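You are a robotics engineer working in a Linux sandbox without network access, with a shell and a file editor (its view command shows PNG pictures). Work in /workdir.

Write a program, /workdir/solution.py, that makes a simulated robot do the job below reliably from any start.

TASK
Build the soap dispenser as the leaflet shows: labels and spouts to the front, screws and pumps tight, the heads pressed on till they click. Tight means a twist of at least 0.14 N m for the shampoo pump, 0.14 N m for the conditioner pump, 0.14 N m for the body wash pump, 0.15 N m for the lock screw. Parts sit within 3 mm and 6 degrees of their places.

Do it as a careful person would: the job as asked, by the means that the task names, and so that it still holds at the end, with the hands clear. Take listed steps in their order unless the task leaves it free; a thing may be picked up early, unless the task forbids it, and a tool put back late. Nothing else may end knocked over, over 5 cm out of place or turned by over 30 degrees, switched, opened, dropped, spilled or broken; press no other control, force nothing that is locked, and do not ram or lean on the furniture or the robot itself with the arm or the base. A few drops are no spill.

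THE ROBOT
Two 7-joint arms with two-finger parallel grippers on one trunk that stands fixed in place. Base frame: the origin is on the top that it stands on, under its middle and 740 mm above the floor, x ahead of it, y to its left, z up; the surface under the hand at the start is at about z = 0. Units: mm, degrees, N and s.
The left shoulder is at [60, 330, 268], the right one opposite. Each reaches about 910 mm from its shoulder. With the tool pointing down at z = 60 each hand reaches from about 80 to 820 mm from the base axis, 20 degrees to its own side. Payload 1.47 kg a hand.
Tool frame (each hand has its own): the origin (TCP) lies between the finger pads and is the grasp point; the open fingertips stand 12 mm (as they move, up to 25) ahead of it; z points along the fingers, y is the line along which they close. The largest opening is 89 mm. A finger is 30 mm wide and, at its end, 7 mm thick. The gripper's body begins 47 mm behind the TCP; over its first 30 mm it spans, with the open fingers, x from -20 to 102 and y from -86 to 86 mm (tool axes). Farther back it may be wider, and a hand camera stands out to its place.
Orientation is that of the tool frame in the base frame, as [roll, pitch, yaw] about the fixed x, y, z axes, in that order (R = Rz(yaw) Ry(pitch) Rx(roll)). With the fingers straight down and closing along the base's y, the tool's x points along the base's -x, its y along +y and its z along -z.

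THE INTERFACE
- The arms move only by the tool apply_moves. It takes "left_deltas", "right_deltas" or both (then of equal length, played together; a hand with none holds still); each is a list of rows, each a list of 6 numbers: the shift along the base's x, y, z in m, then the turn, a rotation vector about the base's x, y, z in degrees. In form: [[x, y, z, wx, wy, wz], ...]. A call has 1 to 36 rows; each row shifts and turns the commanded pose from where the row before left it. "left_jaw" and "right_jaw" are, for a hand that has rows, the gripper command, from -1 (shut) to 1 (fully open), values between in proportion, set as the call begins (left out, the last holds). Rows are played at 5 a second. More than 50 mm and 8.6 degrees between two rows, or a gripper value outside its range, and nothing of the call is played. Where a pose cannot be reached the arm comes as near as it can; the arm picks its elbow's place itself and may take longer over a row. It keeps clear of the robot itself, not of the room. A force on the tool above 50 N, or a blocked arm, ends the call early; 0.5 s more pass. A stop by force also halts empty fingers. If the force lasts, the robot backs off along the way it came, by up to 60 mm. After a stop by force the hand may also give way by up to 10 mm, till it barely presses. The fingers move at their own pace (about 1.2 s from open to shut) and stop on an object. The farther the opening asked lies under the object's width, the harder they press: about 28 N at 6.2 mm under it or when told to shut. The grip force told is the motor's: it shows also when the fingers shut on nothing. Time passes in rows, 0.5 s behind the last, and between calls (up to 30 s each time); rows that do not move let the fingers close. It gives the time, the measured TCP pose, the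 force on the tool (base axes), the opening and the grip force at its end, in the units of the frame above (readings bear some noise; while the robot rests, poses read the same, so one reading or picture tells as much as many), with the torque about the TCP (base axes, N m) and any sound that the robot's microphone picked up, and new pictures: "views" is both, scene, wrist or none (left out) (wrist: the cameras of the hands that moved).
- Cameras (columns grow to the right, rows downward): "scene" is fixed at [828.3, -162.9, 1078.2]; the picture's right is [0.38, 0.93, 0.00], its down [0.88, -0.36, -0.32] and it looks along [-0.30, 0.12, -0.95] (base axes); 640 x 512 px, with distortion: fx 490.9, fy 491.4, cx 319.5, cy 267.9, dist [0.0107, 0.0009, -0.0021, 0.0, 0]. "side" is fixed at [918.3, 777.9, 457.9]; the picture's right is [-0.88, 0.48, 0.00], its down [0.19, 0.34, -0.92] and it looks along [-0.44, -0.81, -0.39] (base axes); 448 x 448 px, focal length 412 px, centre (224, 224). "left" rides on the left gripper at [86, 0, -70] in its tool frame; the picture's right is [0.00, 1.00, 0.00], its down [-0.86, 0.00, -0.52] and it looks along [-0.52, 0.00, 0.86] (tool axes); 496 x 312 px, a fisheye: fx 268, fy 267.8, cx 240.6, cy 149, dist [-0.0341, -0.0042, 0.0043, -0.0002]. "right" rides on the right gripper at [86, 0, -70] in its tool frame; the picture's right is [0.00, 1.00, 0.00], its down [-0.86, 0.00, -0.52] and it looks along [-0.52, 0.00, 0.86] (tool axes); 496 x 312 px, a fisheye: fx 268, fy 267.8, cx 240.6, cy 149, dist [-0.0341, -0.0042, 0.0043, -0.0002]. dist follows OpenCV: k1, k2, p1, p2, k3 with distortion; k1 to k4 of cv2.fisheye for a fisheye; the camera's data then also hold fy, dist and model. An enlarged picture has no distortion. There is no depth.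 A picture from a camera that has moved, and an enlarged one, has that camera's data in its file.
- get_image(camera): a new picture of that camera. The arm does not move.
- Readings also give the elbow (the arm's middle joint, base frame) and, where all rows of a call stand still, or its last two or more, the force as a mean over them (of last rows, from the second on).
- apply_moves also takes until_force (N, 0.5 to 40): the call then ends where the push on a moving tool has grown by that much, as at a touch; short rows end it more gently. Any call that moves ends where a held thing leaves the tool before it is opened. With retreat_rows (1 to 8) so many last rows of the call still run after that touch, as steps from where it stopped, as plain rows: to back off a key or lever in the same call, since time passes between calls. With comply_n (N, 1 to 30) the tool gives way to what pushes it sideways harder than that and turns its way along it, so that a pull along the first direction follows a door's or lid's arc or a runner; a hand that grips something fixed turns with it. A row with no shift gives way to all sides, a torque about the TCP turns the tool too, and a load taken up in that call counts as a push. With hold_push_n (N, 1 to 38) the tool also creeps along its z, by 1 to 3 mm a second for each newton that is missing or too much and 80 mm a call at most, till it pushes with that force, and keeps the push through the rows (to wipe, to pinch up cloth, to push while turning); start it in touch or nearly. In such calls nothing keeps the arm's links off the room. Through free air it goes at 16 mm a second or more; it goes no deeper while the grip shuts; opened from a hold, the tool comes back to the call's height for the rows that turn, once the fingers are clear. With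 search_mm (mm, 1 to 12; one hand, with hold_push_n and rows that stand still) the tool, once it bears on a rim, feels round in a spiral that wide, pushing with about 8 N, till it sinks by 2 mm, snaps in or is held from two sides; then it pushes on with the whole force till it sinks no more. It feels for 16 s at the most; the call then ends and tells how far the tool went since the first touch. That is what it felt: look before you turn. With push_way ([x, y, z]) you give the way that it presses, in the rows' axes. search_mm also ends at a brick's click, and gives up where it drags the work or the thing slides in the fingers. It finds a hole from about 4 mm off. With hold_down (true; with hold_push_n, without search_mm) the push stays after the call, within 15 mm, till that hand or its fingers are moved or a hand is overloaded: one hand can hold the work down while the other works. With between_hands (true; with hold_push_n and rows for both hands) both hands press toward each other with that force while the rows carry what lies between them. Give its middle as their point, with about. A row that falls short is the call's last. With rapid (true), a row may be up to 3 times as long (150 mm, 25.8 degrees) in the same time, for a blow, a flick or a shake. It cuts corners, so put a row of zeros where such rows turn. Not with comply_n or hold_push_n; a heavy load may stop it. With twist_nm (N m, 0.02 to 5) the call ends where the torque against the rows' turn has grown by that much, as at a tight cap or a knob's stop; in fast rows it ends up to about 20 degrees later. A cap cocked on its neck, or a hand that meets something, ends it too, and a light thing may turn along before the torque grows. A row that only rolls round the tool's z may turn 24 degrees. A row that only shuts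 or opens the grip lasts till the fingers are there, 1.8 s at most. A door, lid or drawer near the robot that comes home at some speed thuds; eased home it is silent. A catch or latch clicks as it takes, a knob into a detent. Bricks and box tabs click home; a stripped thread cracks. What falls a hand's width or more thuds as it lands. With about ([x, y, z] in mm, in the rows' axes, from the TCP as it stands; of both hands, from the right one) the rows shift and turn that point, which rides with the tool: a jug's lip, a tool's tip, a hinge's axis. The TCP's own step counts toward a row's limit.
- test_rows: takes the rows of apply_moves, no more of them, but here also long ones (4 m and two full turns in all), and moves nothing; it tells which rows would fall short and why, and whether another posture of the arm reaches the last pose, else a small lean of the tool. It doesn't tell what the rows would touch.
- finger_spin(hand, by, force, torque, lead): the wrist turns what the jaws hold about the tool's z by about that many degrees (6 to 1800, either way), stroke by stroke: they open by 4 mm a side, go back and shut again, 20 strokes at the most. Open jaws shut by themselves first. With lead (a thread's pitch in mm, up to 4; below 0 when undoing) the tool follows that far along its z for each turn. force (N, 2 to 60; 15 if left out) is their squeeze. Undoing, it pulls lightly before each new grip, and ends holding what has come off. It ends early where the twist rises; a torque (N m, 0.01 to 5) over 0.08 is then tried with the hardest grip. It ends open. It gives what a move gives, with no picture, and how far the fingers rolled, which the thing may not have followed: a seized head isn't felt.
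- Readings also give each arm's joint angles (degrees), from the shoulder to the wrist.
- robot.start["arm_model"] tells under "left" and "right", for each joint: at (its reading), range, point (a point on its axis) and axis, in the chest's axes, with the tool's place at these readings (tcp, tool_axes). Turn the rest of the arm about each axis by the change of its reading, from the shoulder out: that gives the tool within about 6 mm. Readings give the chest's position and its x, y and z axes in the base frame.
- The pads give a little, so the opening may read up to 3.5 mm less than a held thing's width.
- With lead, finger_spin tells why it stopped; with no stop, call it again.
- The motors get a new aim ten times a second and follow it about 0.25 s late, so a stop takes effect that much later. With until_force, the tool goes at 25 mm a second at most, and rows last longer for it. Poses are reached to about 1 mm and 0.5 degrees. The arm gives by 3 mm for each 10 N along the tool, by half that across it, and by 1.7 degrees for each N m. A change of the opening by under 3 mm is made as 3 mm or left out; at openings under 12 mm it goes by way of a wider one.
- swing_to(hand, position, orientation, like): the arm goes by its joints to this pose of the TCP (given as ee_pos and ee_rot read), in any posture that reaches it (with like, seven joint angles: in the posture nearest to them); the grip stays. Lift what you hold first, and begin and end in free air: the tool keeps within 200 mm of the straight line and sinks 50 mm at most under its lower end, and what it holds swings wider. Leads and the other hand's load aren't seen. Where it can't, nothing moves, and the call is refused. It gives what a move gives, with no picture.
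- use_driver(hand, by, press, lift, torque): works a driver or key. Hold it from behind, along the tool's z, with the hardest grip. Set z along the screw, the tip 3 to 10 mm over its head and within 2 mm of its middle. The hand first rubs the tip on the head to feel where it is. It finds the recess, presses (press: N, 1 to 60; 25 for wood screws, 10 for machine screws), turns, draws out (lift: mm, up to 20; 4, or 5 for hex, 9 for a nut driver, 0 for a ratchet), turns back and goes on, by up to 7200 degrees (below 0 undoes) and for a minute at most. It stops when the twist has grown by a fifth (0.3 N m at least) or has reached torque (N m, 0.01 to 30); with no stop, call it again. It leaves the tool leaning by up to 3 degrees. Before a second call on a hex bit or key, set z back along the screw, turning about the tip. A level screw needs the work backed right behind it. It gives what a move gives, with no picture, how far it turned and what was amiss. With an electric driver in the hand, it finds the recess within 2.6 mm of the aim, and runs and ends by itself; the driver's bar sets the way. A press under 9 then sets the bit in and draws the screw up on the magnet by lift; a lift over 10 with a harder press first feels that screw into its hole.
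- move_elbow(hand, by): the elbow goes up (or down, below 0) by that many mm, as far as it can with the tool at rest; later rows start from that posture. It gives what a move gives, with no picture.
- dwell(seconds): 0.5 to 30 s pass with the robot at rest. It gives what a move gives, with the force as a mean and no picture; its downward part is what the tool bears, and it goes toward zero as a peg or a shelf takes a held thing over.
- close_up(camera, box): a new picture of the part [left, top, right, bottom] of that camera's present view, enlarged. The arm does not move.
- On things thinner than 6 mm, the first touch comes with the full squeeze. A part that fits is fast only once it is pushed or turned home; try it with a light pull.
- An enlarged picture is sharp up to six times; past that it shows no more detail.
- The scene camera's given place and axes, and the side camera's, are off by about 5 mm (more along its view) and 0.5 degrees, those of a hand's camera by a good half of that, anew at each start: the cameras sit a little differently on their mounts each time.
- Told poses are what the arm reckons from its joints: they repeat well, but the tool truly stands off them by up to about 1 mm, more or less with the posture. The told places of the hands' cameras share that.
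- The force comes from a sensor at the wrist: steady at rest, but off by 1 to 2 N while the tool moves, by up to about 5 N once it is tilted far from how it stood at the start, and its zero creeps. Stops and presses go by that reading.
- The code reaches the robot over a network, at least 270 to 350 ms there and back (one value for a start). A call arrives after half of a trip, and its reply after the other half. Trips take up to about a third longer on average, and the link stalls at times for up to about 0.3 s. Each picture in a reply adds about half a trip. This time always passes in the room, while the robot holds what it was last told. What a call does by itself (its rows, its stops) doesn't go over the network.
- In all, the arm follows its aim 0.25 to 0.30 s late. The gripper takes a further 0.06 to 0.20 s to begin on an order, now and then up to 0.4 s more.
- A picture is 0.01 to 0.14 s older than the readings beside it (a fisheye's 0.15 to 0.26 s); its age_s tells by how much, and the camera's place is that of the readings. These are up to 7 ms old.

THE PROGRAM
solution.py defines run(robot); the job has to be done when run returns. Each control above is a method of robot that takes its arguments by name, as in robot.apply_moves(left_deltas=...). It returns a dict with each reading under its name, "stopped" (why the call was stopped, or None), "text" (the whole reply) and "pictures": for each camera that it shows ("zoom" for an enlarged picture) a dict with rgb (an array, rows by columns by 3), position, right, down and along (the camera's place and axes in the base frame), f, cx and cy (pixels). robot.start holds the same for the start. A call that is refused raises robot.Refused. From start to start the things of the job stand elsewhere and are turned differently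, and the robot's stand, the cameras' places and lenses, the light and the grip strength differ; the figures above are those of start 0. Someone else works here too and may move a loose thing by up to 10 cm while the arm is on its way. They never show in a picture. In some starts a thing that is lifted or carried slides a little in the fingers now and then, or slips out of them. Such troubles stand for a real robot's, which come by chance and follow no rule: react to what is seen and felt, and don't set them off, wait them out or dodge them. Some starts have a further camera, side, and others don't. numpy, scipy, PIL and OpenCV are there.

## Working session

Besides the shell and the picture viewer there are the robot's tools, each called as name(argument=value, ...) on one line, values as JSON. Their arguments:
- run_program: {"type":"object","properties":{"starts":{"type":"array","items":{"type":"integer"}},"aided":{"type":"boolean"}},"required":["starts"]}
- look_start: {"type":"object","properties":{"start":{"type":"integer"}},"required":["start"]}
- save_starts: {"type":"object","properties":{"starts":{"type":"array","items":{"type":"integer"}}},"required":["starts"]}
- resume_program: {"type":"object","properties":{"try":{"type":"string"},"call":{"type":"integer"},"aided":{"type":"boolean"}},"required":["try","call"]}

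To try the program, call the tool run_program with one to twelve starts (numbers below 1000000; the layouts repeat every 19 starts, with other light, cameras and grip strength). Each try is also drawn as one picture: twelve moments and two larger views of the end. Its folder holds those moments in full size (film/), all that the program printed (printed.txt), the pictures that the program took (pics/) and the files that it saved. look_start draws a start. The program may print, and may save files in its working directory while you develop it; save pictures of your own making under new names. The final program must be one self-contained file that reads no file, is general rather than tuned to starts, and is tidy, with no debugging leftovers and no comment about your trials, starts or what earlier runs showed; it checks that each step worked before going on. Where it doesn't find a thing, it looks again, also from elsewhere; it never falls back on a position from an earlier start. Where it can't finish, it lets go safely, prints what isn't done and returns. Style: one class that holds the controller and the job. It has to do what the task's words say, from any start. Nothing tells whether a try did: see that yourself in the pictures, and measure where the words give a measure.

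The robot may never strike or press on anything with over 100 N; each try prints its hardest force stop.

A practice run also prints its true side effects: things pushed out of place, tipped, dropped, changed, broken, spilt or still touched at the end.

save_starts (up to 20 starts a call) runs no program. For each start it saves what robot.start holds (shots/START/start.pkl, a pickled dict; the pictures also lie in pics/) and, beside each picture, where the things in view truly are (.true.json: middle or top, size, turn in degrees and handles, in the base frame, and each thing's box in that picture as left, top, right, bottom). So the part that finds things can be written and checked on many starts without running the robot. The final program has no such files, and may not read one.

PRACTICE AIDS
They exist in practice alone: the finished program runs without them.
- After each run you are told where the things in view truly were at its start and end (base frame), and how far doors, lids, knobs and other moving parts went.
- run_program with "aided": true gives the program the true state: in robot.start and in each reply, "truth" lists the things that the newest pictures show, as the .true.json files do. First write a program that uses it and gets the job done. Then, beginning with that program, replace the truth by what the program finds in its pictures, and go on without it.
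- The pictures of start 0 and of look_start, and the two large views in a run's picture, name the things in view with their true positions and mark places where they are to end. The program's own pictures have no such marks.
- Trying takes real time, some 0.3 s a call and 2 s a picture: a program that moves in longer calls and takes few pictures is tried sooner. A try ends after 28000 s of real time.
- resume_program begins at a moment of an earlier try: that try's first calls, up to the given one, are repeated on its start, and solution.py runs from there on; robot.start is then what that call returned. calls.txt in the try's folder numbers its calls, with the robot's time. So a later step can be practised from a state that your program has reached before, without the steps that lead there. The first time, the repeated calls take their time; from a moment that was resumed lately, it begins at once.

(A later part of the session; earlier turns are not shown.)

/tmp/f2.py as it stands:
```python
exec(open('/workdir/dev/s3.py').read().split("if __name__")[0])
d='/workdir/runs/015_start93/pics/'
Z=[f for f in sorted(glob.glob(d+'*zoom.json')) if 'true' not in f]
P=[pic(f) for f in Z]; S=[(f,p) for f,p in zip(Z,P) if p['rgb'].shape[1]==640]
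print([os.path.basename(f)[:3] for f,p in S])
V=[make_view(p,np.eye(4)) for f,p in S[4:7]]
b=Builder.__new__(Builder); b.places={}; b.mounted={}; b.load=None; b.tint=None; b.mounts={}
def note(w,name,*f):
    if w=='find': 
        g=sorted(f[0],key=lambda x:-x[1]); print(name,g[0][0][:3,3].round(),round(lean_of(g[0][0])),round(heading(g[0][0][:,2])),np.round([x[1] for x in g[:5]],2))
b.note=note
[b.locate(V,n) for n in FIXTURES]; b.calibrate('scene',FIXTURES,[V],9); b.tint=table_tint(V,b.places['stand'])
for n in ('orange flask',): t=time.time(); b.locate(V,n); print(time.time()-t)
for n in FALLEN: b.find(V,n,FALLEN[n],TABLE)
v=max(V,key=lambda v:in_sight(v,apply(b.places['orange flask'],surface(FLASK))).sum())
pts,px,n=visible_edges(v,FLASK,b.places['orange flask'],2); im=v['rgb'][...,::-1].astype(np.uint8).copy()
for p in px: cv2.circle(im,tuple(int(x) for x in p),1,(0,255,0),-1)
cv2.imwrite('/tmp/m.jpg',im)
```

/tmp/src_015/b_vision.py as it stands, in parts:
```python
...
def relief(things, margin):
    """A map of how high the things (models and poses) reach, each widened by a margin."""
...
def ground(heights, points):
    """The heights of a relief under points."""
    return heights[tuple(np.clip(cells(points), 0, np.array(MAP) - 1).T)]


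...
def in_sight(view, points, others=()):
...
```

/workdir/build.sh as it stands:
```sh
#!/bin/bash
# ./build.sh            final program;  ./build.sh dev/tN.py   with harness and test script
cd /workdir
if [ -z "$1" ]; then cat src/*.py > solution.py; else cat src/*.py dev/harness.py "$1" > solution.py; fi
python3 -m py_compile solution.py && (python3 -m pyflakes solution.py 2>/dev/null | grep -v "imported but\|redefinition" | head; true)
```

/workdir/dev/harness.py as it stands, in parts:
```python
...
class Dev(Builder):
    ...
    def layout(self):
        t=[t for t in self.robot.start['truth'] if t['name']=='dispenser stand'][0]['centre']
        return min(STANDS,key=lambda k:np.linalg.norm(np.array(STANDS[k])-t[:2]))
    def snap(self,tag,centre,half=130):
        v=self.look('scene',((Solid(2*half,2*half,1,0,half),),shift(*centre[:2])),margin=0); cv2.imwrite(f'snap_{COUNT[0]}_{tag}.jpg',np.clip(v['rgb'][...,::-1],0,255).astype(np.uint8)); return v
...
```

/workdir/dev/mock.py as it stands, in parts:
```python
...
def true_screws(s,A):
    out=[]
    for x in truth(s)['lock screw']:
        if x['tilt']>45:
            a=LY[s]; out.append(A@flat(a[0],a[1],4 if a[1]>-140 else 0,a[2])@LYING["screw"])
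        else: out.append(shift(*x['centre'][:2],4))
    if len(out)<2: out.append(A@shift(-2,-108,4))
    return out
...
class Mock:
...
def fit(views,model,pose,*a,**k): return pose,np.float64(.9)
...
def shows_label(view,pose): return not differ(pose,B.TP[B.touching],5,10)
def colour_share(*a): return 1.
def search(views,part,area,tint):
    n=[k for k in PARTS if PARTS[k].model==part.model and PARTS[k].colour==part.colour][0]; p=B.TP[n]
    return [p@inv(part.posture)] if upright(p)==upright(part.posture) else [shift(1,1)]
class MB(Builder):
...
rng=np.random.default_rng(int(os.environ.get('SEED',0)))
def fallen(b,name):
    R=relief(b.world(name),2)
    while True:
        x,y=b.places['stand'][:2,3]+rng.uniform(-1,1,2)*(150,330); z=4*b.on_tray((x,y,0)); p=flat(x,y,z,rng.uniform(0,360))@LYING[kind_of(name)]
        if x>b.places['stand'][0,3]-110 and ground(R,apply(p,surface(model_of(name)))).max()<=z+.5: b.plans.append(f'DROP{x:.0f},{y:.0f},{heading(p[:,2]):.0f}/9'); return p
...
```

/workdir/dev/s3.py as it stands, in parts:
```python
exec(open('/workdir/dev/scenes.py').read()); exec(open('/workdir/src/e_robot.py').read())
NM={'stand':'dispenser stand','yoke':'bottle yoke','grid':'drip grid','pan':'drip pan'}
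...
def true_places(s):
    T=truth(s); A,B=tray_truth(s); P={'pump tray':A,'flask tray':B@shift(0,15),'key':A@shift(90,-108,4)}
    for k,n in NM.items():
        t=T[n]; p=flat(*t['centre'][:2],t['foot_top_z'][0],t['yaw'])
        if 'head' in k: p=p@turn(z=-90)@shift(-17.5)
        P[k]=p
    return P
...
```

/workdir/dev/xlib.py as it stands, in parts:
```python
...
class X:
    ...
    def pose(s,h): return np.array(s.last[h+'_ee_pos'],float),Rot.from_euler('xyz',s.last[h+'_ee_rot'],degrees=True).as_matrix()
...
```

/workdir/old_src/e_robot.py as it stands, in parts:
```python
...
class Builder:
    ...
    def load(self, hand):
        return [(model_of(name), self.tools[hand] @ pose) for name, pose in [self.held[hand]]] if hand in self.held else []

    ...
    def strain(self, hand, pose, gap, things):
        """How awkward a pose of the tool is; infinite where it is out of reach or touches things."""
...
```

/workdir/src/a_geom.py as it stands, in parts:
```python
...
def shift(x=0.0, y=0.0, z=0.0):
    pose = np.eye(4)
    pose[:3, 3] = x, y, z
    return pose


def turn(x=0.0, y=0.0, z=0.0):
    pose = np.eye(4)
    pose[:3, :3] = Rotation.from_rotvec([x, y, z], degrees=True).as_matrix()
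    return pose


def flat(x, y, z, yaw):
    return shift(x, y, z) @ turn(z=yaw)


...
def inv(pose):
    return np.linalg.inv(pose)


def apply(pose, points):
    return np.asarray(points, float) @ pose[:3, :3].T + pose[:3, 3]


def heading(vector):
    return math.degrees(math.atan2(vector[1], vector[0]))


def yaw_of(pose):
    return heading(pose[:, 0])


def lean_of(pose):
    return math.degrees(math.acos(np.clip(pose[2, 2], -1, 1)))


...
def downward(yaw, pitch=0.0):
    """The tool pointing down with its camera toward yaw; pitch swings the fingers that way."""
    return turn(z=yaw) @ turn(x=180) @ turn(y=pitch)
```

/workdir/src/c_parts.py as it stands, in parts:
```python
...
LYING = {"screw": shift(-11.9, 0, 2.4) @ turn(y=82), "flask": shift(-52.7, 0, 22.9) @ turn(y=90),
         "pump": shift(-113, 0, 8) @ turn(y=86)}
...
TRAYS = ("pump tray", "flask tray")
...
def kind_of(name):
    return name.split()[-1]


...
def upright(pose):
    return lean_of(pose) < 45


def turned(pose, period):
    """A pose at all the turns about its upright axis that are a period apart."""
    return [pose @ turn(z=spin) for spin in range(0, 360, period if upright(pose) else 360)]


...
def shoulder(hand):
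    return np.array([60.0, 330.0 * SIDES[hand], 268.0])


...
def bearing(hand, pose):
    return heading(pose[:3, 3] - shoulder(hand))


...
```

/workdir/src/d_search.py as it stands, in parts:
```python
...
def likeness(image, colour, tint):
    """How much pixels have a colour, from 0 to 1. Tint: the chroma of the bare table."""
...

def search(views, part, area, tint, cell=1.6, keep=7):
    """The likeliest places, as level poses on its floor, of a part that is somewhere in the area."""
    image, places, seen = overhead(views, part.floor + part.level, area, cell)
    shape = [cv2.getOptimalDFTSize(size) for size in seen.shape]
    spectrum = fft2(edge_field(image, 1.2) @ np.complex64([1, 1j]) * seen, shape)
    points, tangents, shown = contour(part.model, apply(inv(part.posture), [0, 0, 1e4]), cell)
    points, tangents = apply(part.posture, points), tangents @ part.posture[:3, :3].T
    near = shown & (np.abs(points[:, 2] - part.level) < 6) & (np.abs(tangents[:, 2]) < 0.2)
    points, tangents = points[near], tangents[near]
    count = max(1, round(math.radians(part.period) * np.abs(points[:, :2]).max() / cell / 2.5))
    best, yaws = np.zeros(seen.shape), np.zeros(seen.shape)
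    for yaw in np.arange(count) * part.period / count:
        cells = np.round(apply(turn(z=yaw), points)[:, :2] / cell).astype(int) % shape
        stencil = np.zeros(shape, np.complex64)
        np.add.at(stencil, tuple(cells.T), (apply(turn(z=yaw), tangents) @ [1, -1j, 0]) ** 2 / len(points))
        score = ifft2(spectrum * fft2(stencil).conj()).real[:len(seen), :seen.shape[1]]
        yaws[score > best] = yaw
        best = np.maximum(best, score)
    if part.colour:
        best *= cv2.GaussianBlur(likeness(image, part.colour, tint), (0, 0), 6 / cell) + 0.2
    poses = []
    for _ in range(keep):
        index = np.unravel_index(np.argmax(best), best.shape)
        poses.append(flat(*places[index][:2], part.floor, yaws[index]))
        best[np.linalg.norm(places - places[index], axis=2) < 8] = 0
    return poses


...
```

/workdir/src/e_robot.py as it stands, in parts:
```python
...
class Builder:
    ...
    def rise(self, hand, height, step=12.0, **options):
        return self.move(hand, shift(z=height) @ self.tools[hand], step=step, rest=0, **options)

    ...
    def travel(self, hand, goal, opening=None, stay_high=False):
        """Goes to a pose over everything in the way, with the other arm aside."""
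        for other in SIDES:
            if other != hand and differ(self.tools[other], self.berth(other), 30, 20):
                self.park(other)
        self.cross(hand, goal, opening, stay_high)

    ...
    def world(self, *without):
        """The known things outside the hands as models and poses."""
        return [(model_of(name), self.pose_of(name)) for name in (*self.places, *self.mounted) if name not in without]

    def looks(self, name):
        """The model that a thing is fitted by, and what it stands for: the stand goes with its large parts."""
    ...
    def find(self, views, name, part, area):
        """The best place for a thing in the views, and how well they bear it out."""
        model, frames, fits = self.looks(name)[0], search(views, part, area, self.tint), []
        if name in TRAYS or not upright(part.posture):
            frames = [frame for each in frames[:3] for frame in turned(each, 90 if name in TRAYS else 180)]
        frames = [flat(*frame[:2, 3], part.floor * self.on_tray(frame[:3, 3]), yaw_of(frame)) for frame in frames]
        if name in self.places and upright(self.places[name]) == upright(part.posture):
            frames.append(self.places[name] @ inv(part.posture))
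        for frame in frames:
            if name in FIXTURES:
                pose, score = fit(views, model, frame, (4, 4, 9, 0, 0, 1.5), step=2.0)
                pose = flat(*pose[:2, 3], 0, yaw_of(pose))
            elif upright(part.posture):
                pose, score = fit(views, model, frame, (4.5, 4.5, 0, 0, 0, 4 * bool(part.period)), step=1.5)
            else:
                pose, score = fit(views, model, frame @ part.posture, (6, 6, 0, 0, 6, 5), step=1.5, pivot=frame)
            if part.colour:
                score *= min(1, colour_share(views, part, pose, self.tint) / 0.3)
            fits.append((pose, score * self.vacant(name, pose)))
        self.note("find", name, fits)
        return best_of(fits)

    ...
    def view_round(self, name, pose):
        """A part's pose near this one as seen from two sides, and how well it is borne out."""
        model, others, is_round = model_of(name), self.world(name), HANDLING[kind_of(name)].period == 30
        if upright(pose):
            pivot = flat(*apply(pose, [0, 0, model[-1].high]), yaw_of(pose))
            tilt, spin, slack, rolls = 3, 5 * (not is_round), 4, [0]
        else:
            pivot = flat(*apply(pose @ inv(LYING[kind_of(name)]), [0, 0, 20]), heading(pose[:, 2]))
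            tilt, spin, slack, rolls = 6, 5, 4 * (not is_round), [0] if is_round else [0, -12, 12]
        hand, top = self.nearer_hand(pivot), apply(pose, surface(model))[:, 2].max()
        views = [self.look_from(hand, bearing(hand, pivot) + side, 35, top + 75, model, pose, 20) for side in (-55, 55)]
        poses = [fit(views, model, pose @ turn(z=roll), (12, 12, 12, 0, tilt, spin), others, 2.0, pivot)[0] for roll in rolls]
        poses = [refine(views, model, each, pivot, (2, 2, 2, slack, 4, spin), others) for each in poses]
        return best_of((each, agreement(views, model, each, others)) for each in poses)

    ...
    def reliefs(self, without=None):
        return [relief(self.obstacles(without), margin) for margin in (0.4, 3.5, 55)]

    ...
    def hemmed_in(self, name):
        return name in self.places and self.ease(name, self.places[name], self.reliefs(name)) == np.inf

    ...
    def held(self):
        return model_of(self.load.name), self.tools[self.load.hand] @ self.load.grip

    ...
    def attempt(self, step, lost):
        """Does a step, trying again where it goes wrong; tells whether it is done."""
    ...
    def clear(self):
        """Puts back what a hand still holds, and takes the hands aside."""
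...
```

View /tmp/m2.jpg

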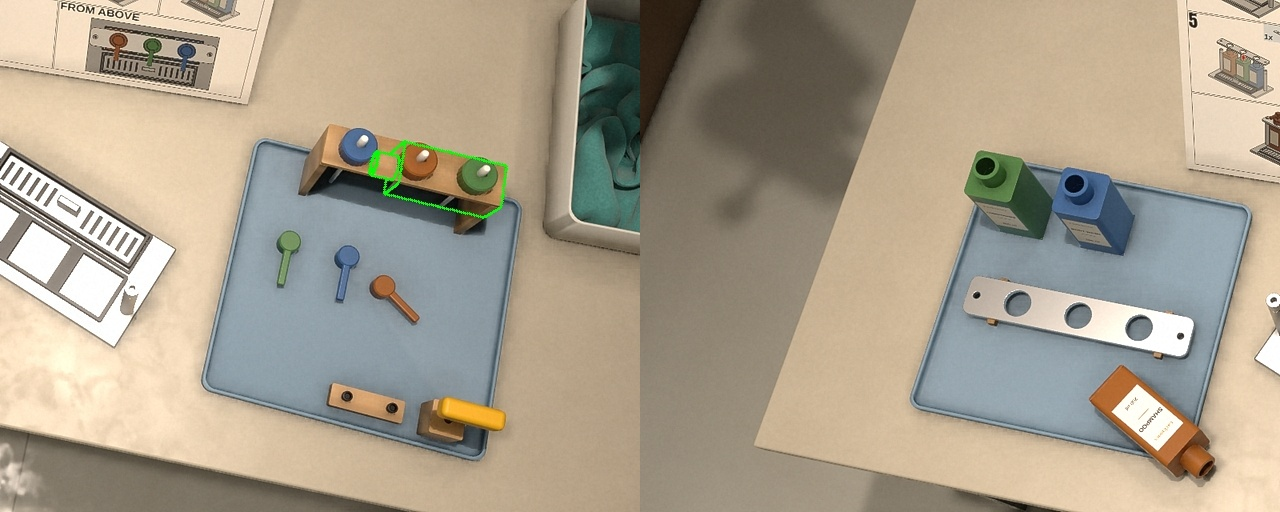

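```bash
cd /workdir && export OMP_NUM_THREADS=1; python3 - <<'E'
def sub(f,a,b,n=1):
    s=open(f).read(); assert s.count(a)==n,(f,a,s.count(a)); open(f,'w').write(s.replace(a,b))
R,D='src/e_robot.py','src/d_search.py'
sub(D,'''        best *= cv2.GaussianBlur(likeness(image, part.colour, tint), (0, 0), 6 / cell) + 0.2''','''        spread = 6 if upright(part.posture) else part.level / 2.5
        best *= cv2.GaussianBlur(likeness(image, part.colour, tint), (0, 0), spread / cell) + 0.2''')
sub(D,'def search(views, part, area, tint, cell=1.6, keep=7):','def search(views, part, area, tint, keep, cell=1.6):')
sub(D,'''        best[np.linalg.norm(places - places[index], axis=2) < 8] = 0''','''        best[np.linalg.norm(places - places[index], axis=2) < (8 if upright(part.posture) else 16)] = 0''')
sub(R,'''        model, frames, fits = self.looks(name)[0], search(views, part, area, self.tint), []
        if name in TRAYS or not upright(part.posture):
            frames = [frame for each in frames[:3] for frame in turned(each, 90 if name in TRAYS else 180)]
''','''        model, fits = self.looks(name)[0], []
        if name in TRAYS:
            frames = [frame for each in search(views, part, area, self.tint, 3) for frame in turned(each, 90)]
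        elif upright(part.posture):
            frames = search(views, part, area, self.tint, 7)
        else:
            frames = [each for each in search(views, part, area, self.tint, 25)
                      if any(in_sight(view, apply(each, [[0, 0, part.level]]), self.world(name))[0] for view in views)]
            frames = [frame for each in frames[:5] or [shift()] for frame in turned(each, 180)]
''')
E
sed -i 's/^for n in (.orange flask.,): t=time/[b.locate(V,n) for n in PARTS if n not in FIXTURES and n not in ("orange flask","pan","grid")]; print("--")\n&/' /tmp/f2.py; sed -i 's/def search(views,part,area,tint):/def search(views,part,area,tint,keep):/' dev/mock.py; python3 /tmp/f2.py | tail -22
```

```text
flask tray [ 537. -228.    0.] 0 0 [0.67 0.67 0.46 0.46 0.  ]
yoke [ 548. -227.   14.] 0 0 [0.72 0.64 0.63 0.61 0.55]
key [645. 483.   4.] 0 0 [0.68 0.61 0.47 0.41 0.39]
green flask [ 453. -311.    4.] 0 0 [0.77 0.51 0.51 0.42 0.39]
blue flask [ 454. -226.    4.] 0 0 [0.83 0.37 0.33 0.31 0.25]
orange pump [427. 406.  11.] 0 0 [0.75 0.51 0.37 0.35 0.22]
green pump [430. 462.  11.] 0 0 [0.75 0.48 0.46 0.36 0.33]
blue pump [424. 350.  11.] 0 0 [0.77 0.52 0.39 0.35 0.3 ]
orange head [524. 416.   4.] 0 0 [0.78 0.49 0.43 0.34 0.33]
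green head [497. 317.   4.] 0 0 [0.76 0.45 0.43 0.41 0.41]
blue head [500. 377.   4.] 0 0 [0.76 0.53 0.5  0.49 0.47]
--
orange flask [ 632. -135.    4.] 0 0 [0.43 0.33 0.3  0.27 0.27]
orange flask [ 632. -135.    4.] 0 0 [0.44 0.29 0.28 0.27 0.23]
orange flask [ 612. -174.   21.] 83 62 [0.85 0.78 0.54 0.52 0.5 ]
6.237643480300903
orange flask [ 612. -175.   21.] 84 62 [0.85 0.85 0.78 0.54 0.52]
orange pump [ 665. -190.   -7.] 78 88 [0.47 0.35 0.33 0.28 0.26]
green flask [ 439. -259.   26.] 89 -95 [0.39 0.33 0.32 0.01 0.01]
green pump [277.  35.  15.] 90 66 [0.53 0.36 0.31 0.28 0.27]
blue flask [557. 284.  34.] 98 -3 [0.53 0.52 0.47 0.43 0.4 ]
blue pump [425. -91.   4.] 82 1 [0.4  0.39 0.38 0.36 0.34]
```

```bash
cd /workdir && export OMP_NUM_THREADS=1; python3 - <<'E'
def sub(f,a,b,n=1):
    s=open(f).read(); assert s.count(a)==n,(f,a,s.count(a)); open(f,'w').write(s.replace(a,b))
R='src/e_robot.py'
sub(R,'''            tilt, spin, slack, rolls = 3, 5 * (not is_round), 4, [0]
        else:
            pivot = flat(*apply(pose @ inv(LYING[kind_of(name)]), [0, 0, 20]), heading(pose[:, 2]))
            tilt, spin, slack, rolls = 6, 5, 4 * (not is_round), [0] if is_round else [0, -12, 12]
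''','''            tilt, spin, slack, starts = 3, 5 * (not is_round), 4, [pose]
        else:
            pivot = flat(*apply(pose @ inv(LYING[kind_of(name)]), [0, 0, 20]), heading(pose[:, 2]))
            tilt, spin, slack, starts = 6, 5, 4 * (not is_round), [pose]
            if not is_round:  # a flask may lie on an edge, or the other way round
                starts = [pose @ shift(z=52.7) @ turn(x=flip) @ turn(z=roll) @ shift(z=-52.7)
                          for flip in (0, 180) for roll in (0, -12, 12)]
''')
sub(R,'''        poses = [fit(views, model, pose @ turn(z=roll), (12, 12, 12, 0, tilt, spin), others, 2.0, pivot)[0] for roll in rolls]''',
'''        poses = [fit(views, model, start, (12, 12, 12, 0, tilt, spin), others, 2.0, pivot)[0] for start in starts]''')
E
cat > dev/t7.py <<'E'
class T7(Dev):
    drops=()
    def take(self,name,*a):
        Dev.take(self,name,*a)
        if name in self.drops:
            self.drops=[d for d in self.drops if d!=name]
            hand=self.load.hand; S=self.places['stand']; R=relief(self.world(),40); best=None
            for _ in range(3000):
                p=S[:2,3]+self.rng.uniform((-90,-300),(40,300)); q=flat(*p,0,0)
                if ground(R,np.array([[*p,0]]))[0]>21 or np.linalg.norm(p-shoulder(hand)[:2])>560: continue
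                tool=shift(*p,150 if 'flask' in name else 185)@downward(bearing(hand,q)+self.rng.uniform(-100,100),self.rng.choice([-1,1])*30)
                if strain(hand,tool,56,10,self.reliefs())<9: best=tool; break
            if best is None: return
            self.travel(hand,best,stay_high=False); log('DROP',name,xyzw(self.held()[1]))
            self.play(hand,np.zeros((6,6)),70); self.rise(hand,30,step=10)
    def build(self,skip):
        steps=[s for s in self.steps() if not any(w in s.what for w in skip)]; bad=[]
        while steps:
            step=min((s for s in steps if s.stage==steps[0].stage),key=lambda s:self.hemmed_in(s.part)); steps.remove(step)
            try: ok=self.attempt(step,False)
            except Exception: log(traceback.format_exc()); ok=False
            if not ok:
                bad.append(step.what)
                if step.stage==1 or step.stage==5: break
                try: self.clear()
                except Exception: log(traceback.format_exc())
                if self.load: break
                w=step.what.split()
                if 'screw' in step.what: steps=[s for s in steps if ' '.join(w[-2:]) not in s.what]
                if 'pump' in step.what: steps=[s for s in steps if w[-2]+' head' not in s.what]
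                if 'flask' in step.what: steps=[s for s in steps if w[-2]+' ' not in s.what]
        self.clear(); print('BAD',bad,[s.what for s in steps]); log('END',bad)
@guarded
def run(robot):
    b=T7(robot); L=b.layout(); log('LAYOUT',L); b.cap=1750; b.rng=np.random.default_rng(L)
    if L in(2,3,8,14,15,18,6,10):
        b.drops=['green pump']; b.build(('orange pump','blue pump','orange head','blue head'))
    else:
        b.drops=['orange flask','green flask','blue flask','green pump']; b.build(('head','orange pump','blue pump'))
    b.snap('end',b.places['stand'][:3,3])
E
cat > /tmp/mt.py <<'E'
src=open('/workdir/dev/mock.py').read().split("if __name__=='__main__':\n  for s")[0]; exec(src)
def log(*a): print(*a)
def xyzw(p): return np.round([*p[:3,3],yaw_of(p),lean_of(p)])
import traceback
Dev=MB; guarded=lambda f:f
exec(open('/workdir/dev/t7.py').read())
for s in map(int,sys.argv[1:]):
    r=Mock(s); B=b=T7(r); r.b=b; b.plans=[]; b.TP=true_places(s); b.TS=true_screws(s,b.TP['pump tray']); b.rng=np.random.default_rng(s)
    b.drops=['orange flask','green pump']
    _t=MB.take
    def take(self,name,*a):
        d=self.drops; self.drops={}; _t(self,name,*a); self.drops=d; self.TP[name]=fallen(self,name) if name in d else self.TP.get(name)
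    MB.take=take
    _p=MB.play
    def play(self,hand,rows,opening=None,**k):
        x=Builder.play(self,hand,rows,opening,**k); return x
    b.build(('head','orange pump','blue pump')); MB.take=_t; print(s,r.t,b.plans)
E
python3 /tmp/mt.py 0 12 2>&1 | cut -c1-400; ./build.sh dev/t7.py
```

```text
DROP orange flask [ 522. -246.   74.   77.   30.]
the orange flask: the orange flask slipped out of the fingers
Traceback (most recent call last):
  File "<string>", line 20, in build
  File "<string>", line 85, in attempt
  File "<string>", line 907, in attempt
  File "<string>", line 898, in recover
  File "<string>", line 320, in seek
  File "<string>", line 312, in locate
  File "<string>", line 71, in find
  File "<string>", line 281, in find
  File "<string>", line 281, in <genexpr>
  File "/workdir/src/b_vision.py", line 200, in in_sight
    pixels = project(view, points)
  File "/workdir/src/b_vision.py", line 174, in project
    local = apply(inv(view["pose"] if pose is None else pose), points)
                      ~~~~^^^^^^^^
KeyError: 'pose'

DROP green pump [479. 261.  68.  33.  30.]
the green pump: the green pump slipped out of the fingers
Traceback (most recent call last):
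  File "<string>", line 20, in build
  File "<string>", line 85, in attempt
  File "<string>", line 907, in attempt
  File "<string>", line 894, in recover
  File "<string>", line 312, in locate
  File "<string>", line 71, in find
  File "<string>", line 281, in find
  File "<string>", line 281, in <genexpr>
  File "/workdir/src/b_vision.py", line 200, in in_sight
    pixels = project(view, points)
  File "/workdir/src/b_vision.py", line 174, in project
    local = apply(inv(view["pose"] if pose is None else pose), points)
                      ~~~~^^^^^^^^
KeyError: 'pose'

BAD ['the orange flask', 'the green pump'] []
END ['the orange flask', 'the green pump']
0 880.9000000000007 ['pa:r0/0.3+0.1', 'gr:l0/0.2+0.0', 'of:r0/0.1+0.1', 'DROP537,-142,15/9', 'gf:r0/0.5+0.1', 'bf:r0/0.3+0.1', 'yo:r0/0.3+0.1', 'fs:l12/0.6+0.2', 'ss:l0/0.0+0.0', 'gp:l0/0.0+0.0', 'DROP640,132,-126/9']
DROP orange flask [ 420. -179.   74.  -10.   30.]
the orange flask: the orange flask slipped out of the fingers
Traceback (most recent call last):
  File "<string>", line 20, in build
  File "<string>", line 85, in attempt
  File "<string>", line 907, in attempt
  File "<string>", line 898, in recover
  File "<string>", line 320, in seek
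  File "<string>", line 312, in locate
  File "<string>", line 71, in find
  File "<string>", line 281, in find
  File "<string>", line 281, in <genexpr>
  File "/workdir/src/b_vision.py", line 200, in in_sight
    pixels = project(view, points)
  File "/workdir/src/b_vision.py", line 174, in project
    local = apply(inv(view["pose"] if pose is None else pose), points)
                      ~~~~^^^^^^^^
KeyError: 'pose'

DROP green pump [ 580.  283.   68. -112.   30.]
the green pump: the green pump slipped out of the fingers
Traceback (most recent call last):
  File "<string>", line 20, in build
  File "<string>", line 85, in attempt
  File "<string>", line 907, in attempt
  File "<string>", line 894, in recover
  File "<string>", line 312, in locate
  File "<string>", line 71, in find
  File "<string>", line 281, in find
  File "<string>", line 281, in <genexpr>
  File "/workdir/src/b_vision.py", line 200, in in_sight
    pixels = project(view, points)
  File "/workdir/src/b_vision.py", line 174, in project
    local = apply(inv(view["pose"] if pose is None else pose), points)
                      ~~~~^^^^^^^^
KeyError: 'pose'

BAD ['the orange flask', 'the green pump'] []
END ['the orange flask', 'the green pump']
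12 901.1000000000008 ['pa:r0/0.4+0.1', 'gr:l0/0.3+0.0', 'of:r0/0.2+0.2', 'DROP676,-115,66/9', 'gf:r0/0.6+0.1', 'bf:r0/0.4+0.1', 'yo:r0/0.4+0.1', 'fs:l12/0.6+0.2', 'ss:l0/0.0+0.0', 'gp:l0/0.0+0.0', 'DROP671,65,115/9']
```

```bash
cd /workdir && export OMP_NUM_THREADS=1; sed -i 's/^def colour_share(\*a): return 1\./&\ndef in_sight(view,points,others=()): return np.ones(len(points),bool)/' dev/mock.py; python3 /tmp/mt.py 0 14 2>&1 | cut -c1-330; ./build.sh dev/t7.py; python3 -c "
print({s:s%19 for s in (97,98,103,109,110,113,101,105,95,96,106,107)})"
```

```text
DROP orange flask [ 522. -246.   74.   77.   30.]
the orange flask: the orange flask slipped out of the fingers
   stretch 650 the orange flask [ 564. -135.  181.]
DROP green pump [479. 261.  68.  33.  30.]
the green pump: the green pump slipped out of the fingers
BAD [] []
END []
0 1132.6000000000006 ['pa:r0/0.3+0.1', 'gr:l0/0.2+0.0', 'of:r0/0.1+0.1', 'DROP537,-142,15/9', 'of:r38/3.5+24.7*@[ 551. -161.]w46', 'of:r0/0.0+0.1', 'gf:r0/0.5+0.1', 'bf:r0/0.3+0.1', 'yo:r0/0.3+0.1', 'fs:l12/0.6+0.2', 'ss:l0/0.0+0.0', 'gp:l0/0.0+0.0', 'DROP640,132,-126/9', 'gp:l4/0.2+27.0*@[645.   7.]w33', 'gp:l34/1.9+4.5']
DROP orange flask [420. -49.  74.  95.  30.]
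the orange flask: the orange flask slipped out of the fingers
DROP green pump [458.  54.  68. -52.  30.]
the green pump: the green pump slipped out of the fingers
BAD [] []
END []
14 1236.1000000000004 ['pa:r0/0.3+0.0', 'gr:l0/0.2+0.2', 'of:r0/0.2+0.0', 'DROP561,-120,-161/9', 'of:r45/3.2+24.0*@[ 475. -170.]w46', 'of:l0/0.0+0.2', 'gf:r0/0.8+0.0', 'bf:r0/0.4+0.0', 'yo:r0/0.3+0.0', 'fs:l0/0.0+0.0', 'SHOVEl30g28d44/4.2', 'ss:l0/0.0+29.3*@[ 317. -160.]w24', 'ss:r52/4.7+1.9', 'ss:l0/0.0+0.0', 'gp:l0/0.0+0.0', '
{97: 2, 98: 3, 103: 8, 109: 14, 110: 15, 113: 18, 101: 6, 105: 10, 95: 0, 96: 1, 106: 11, 107: 12}
```

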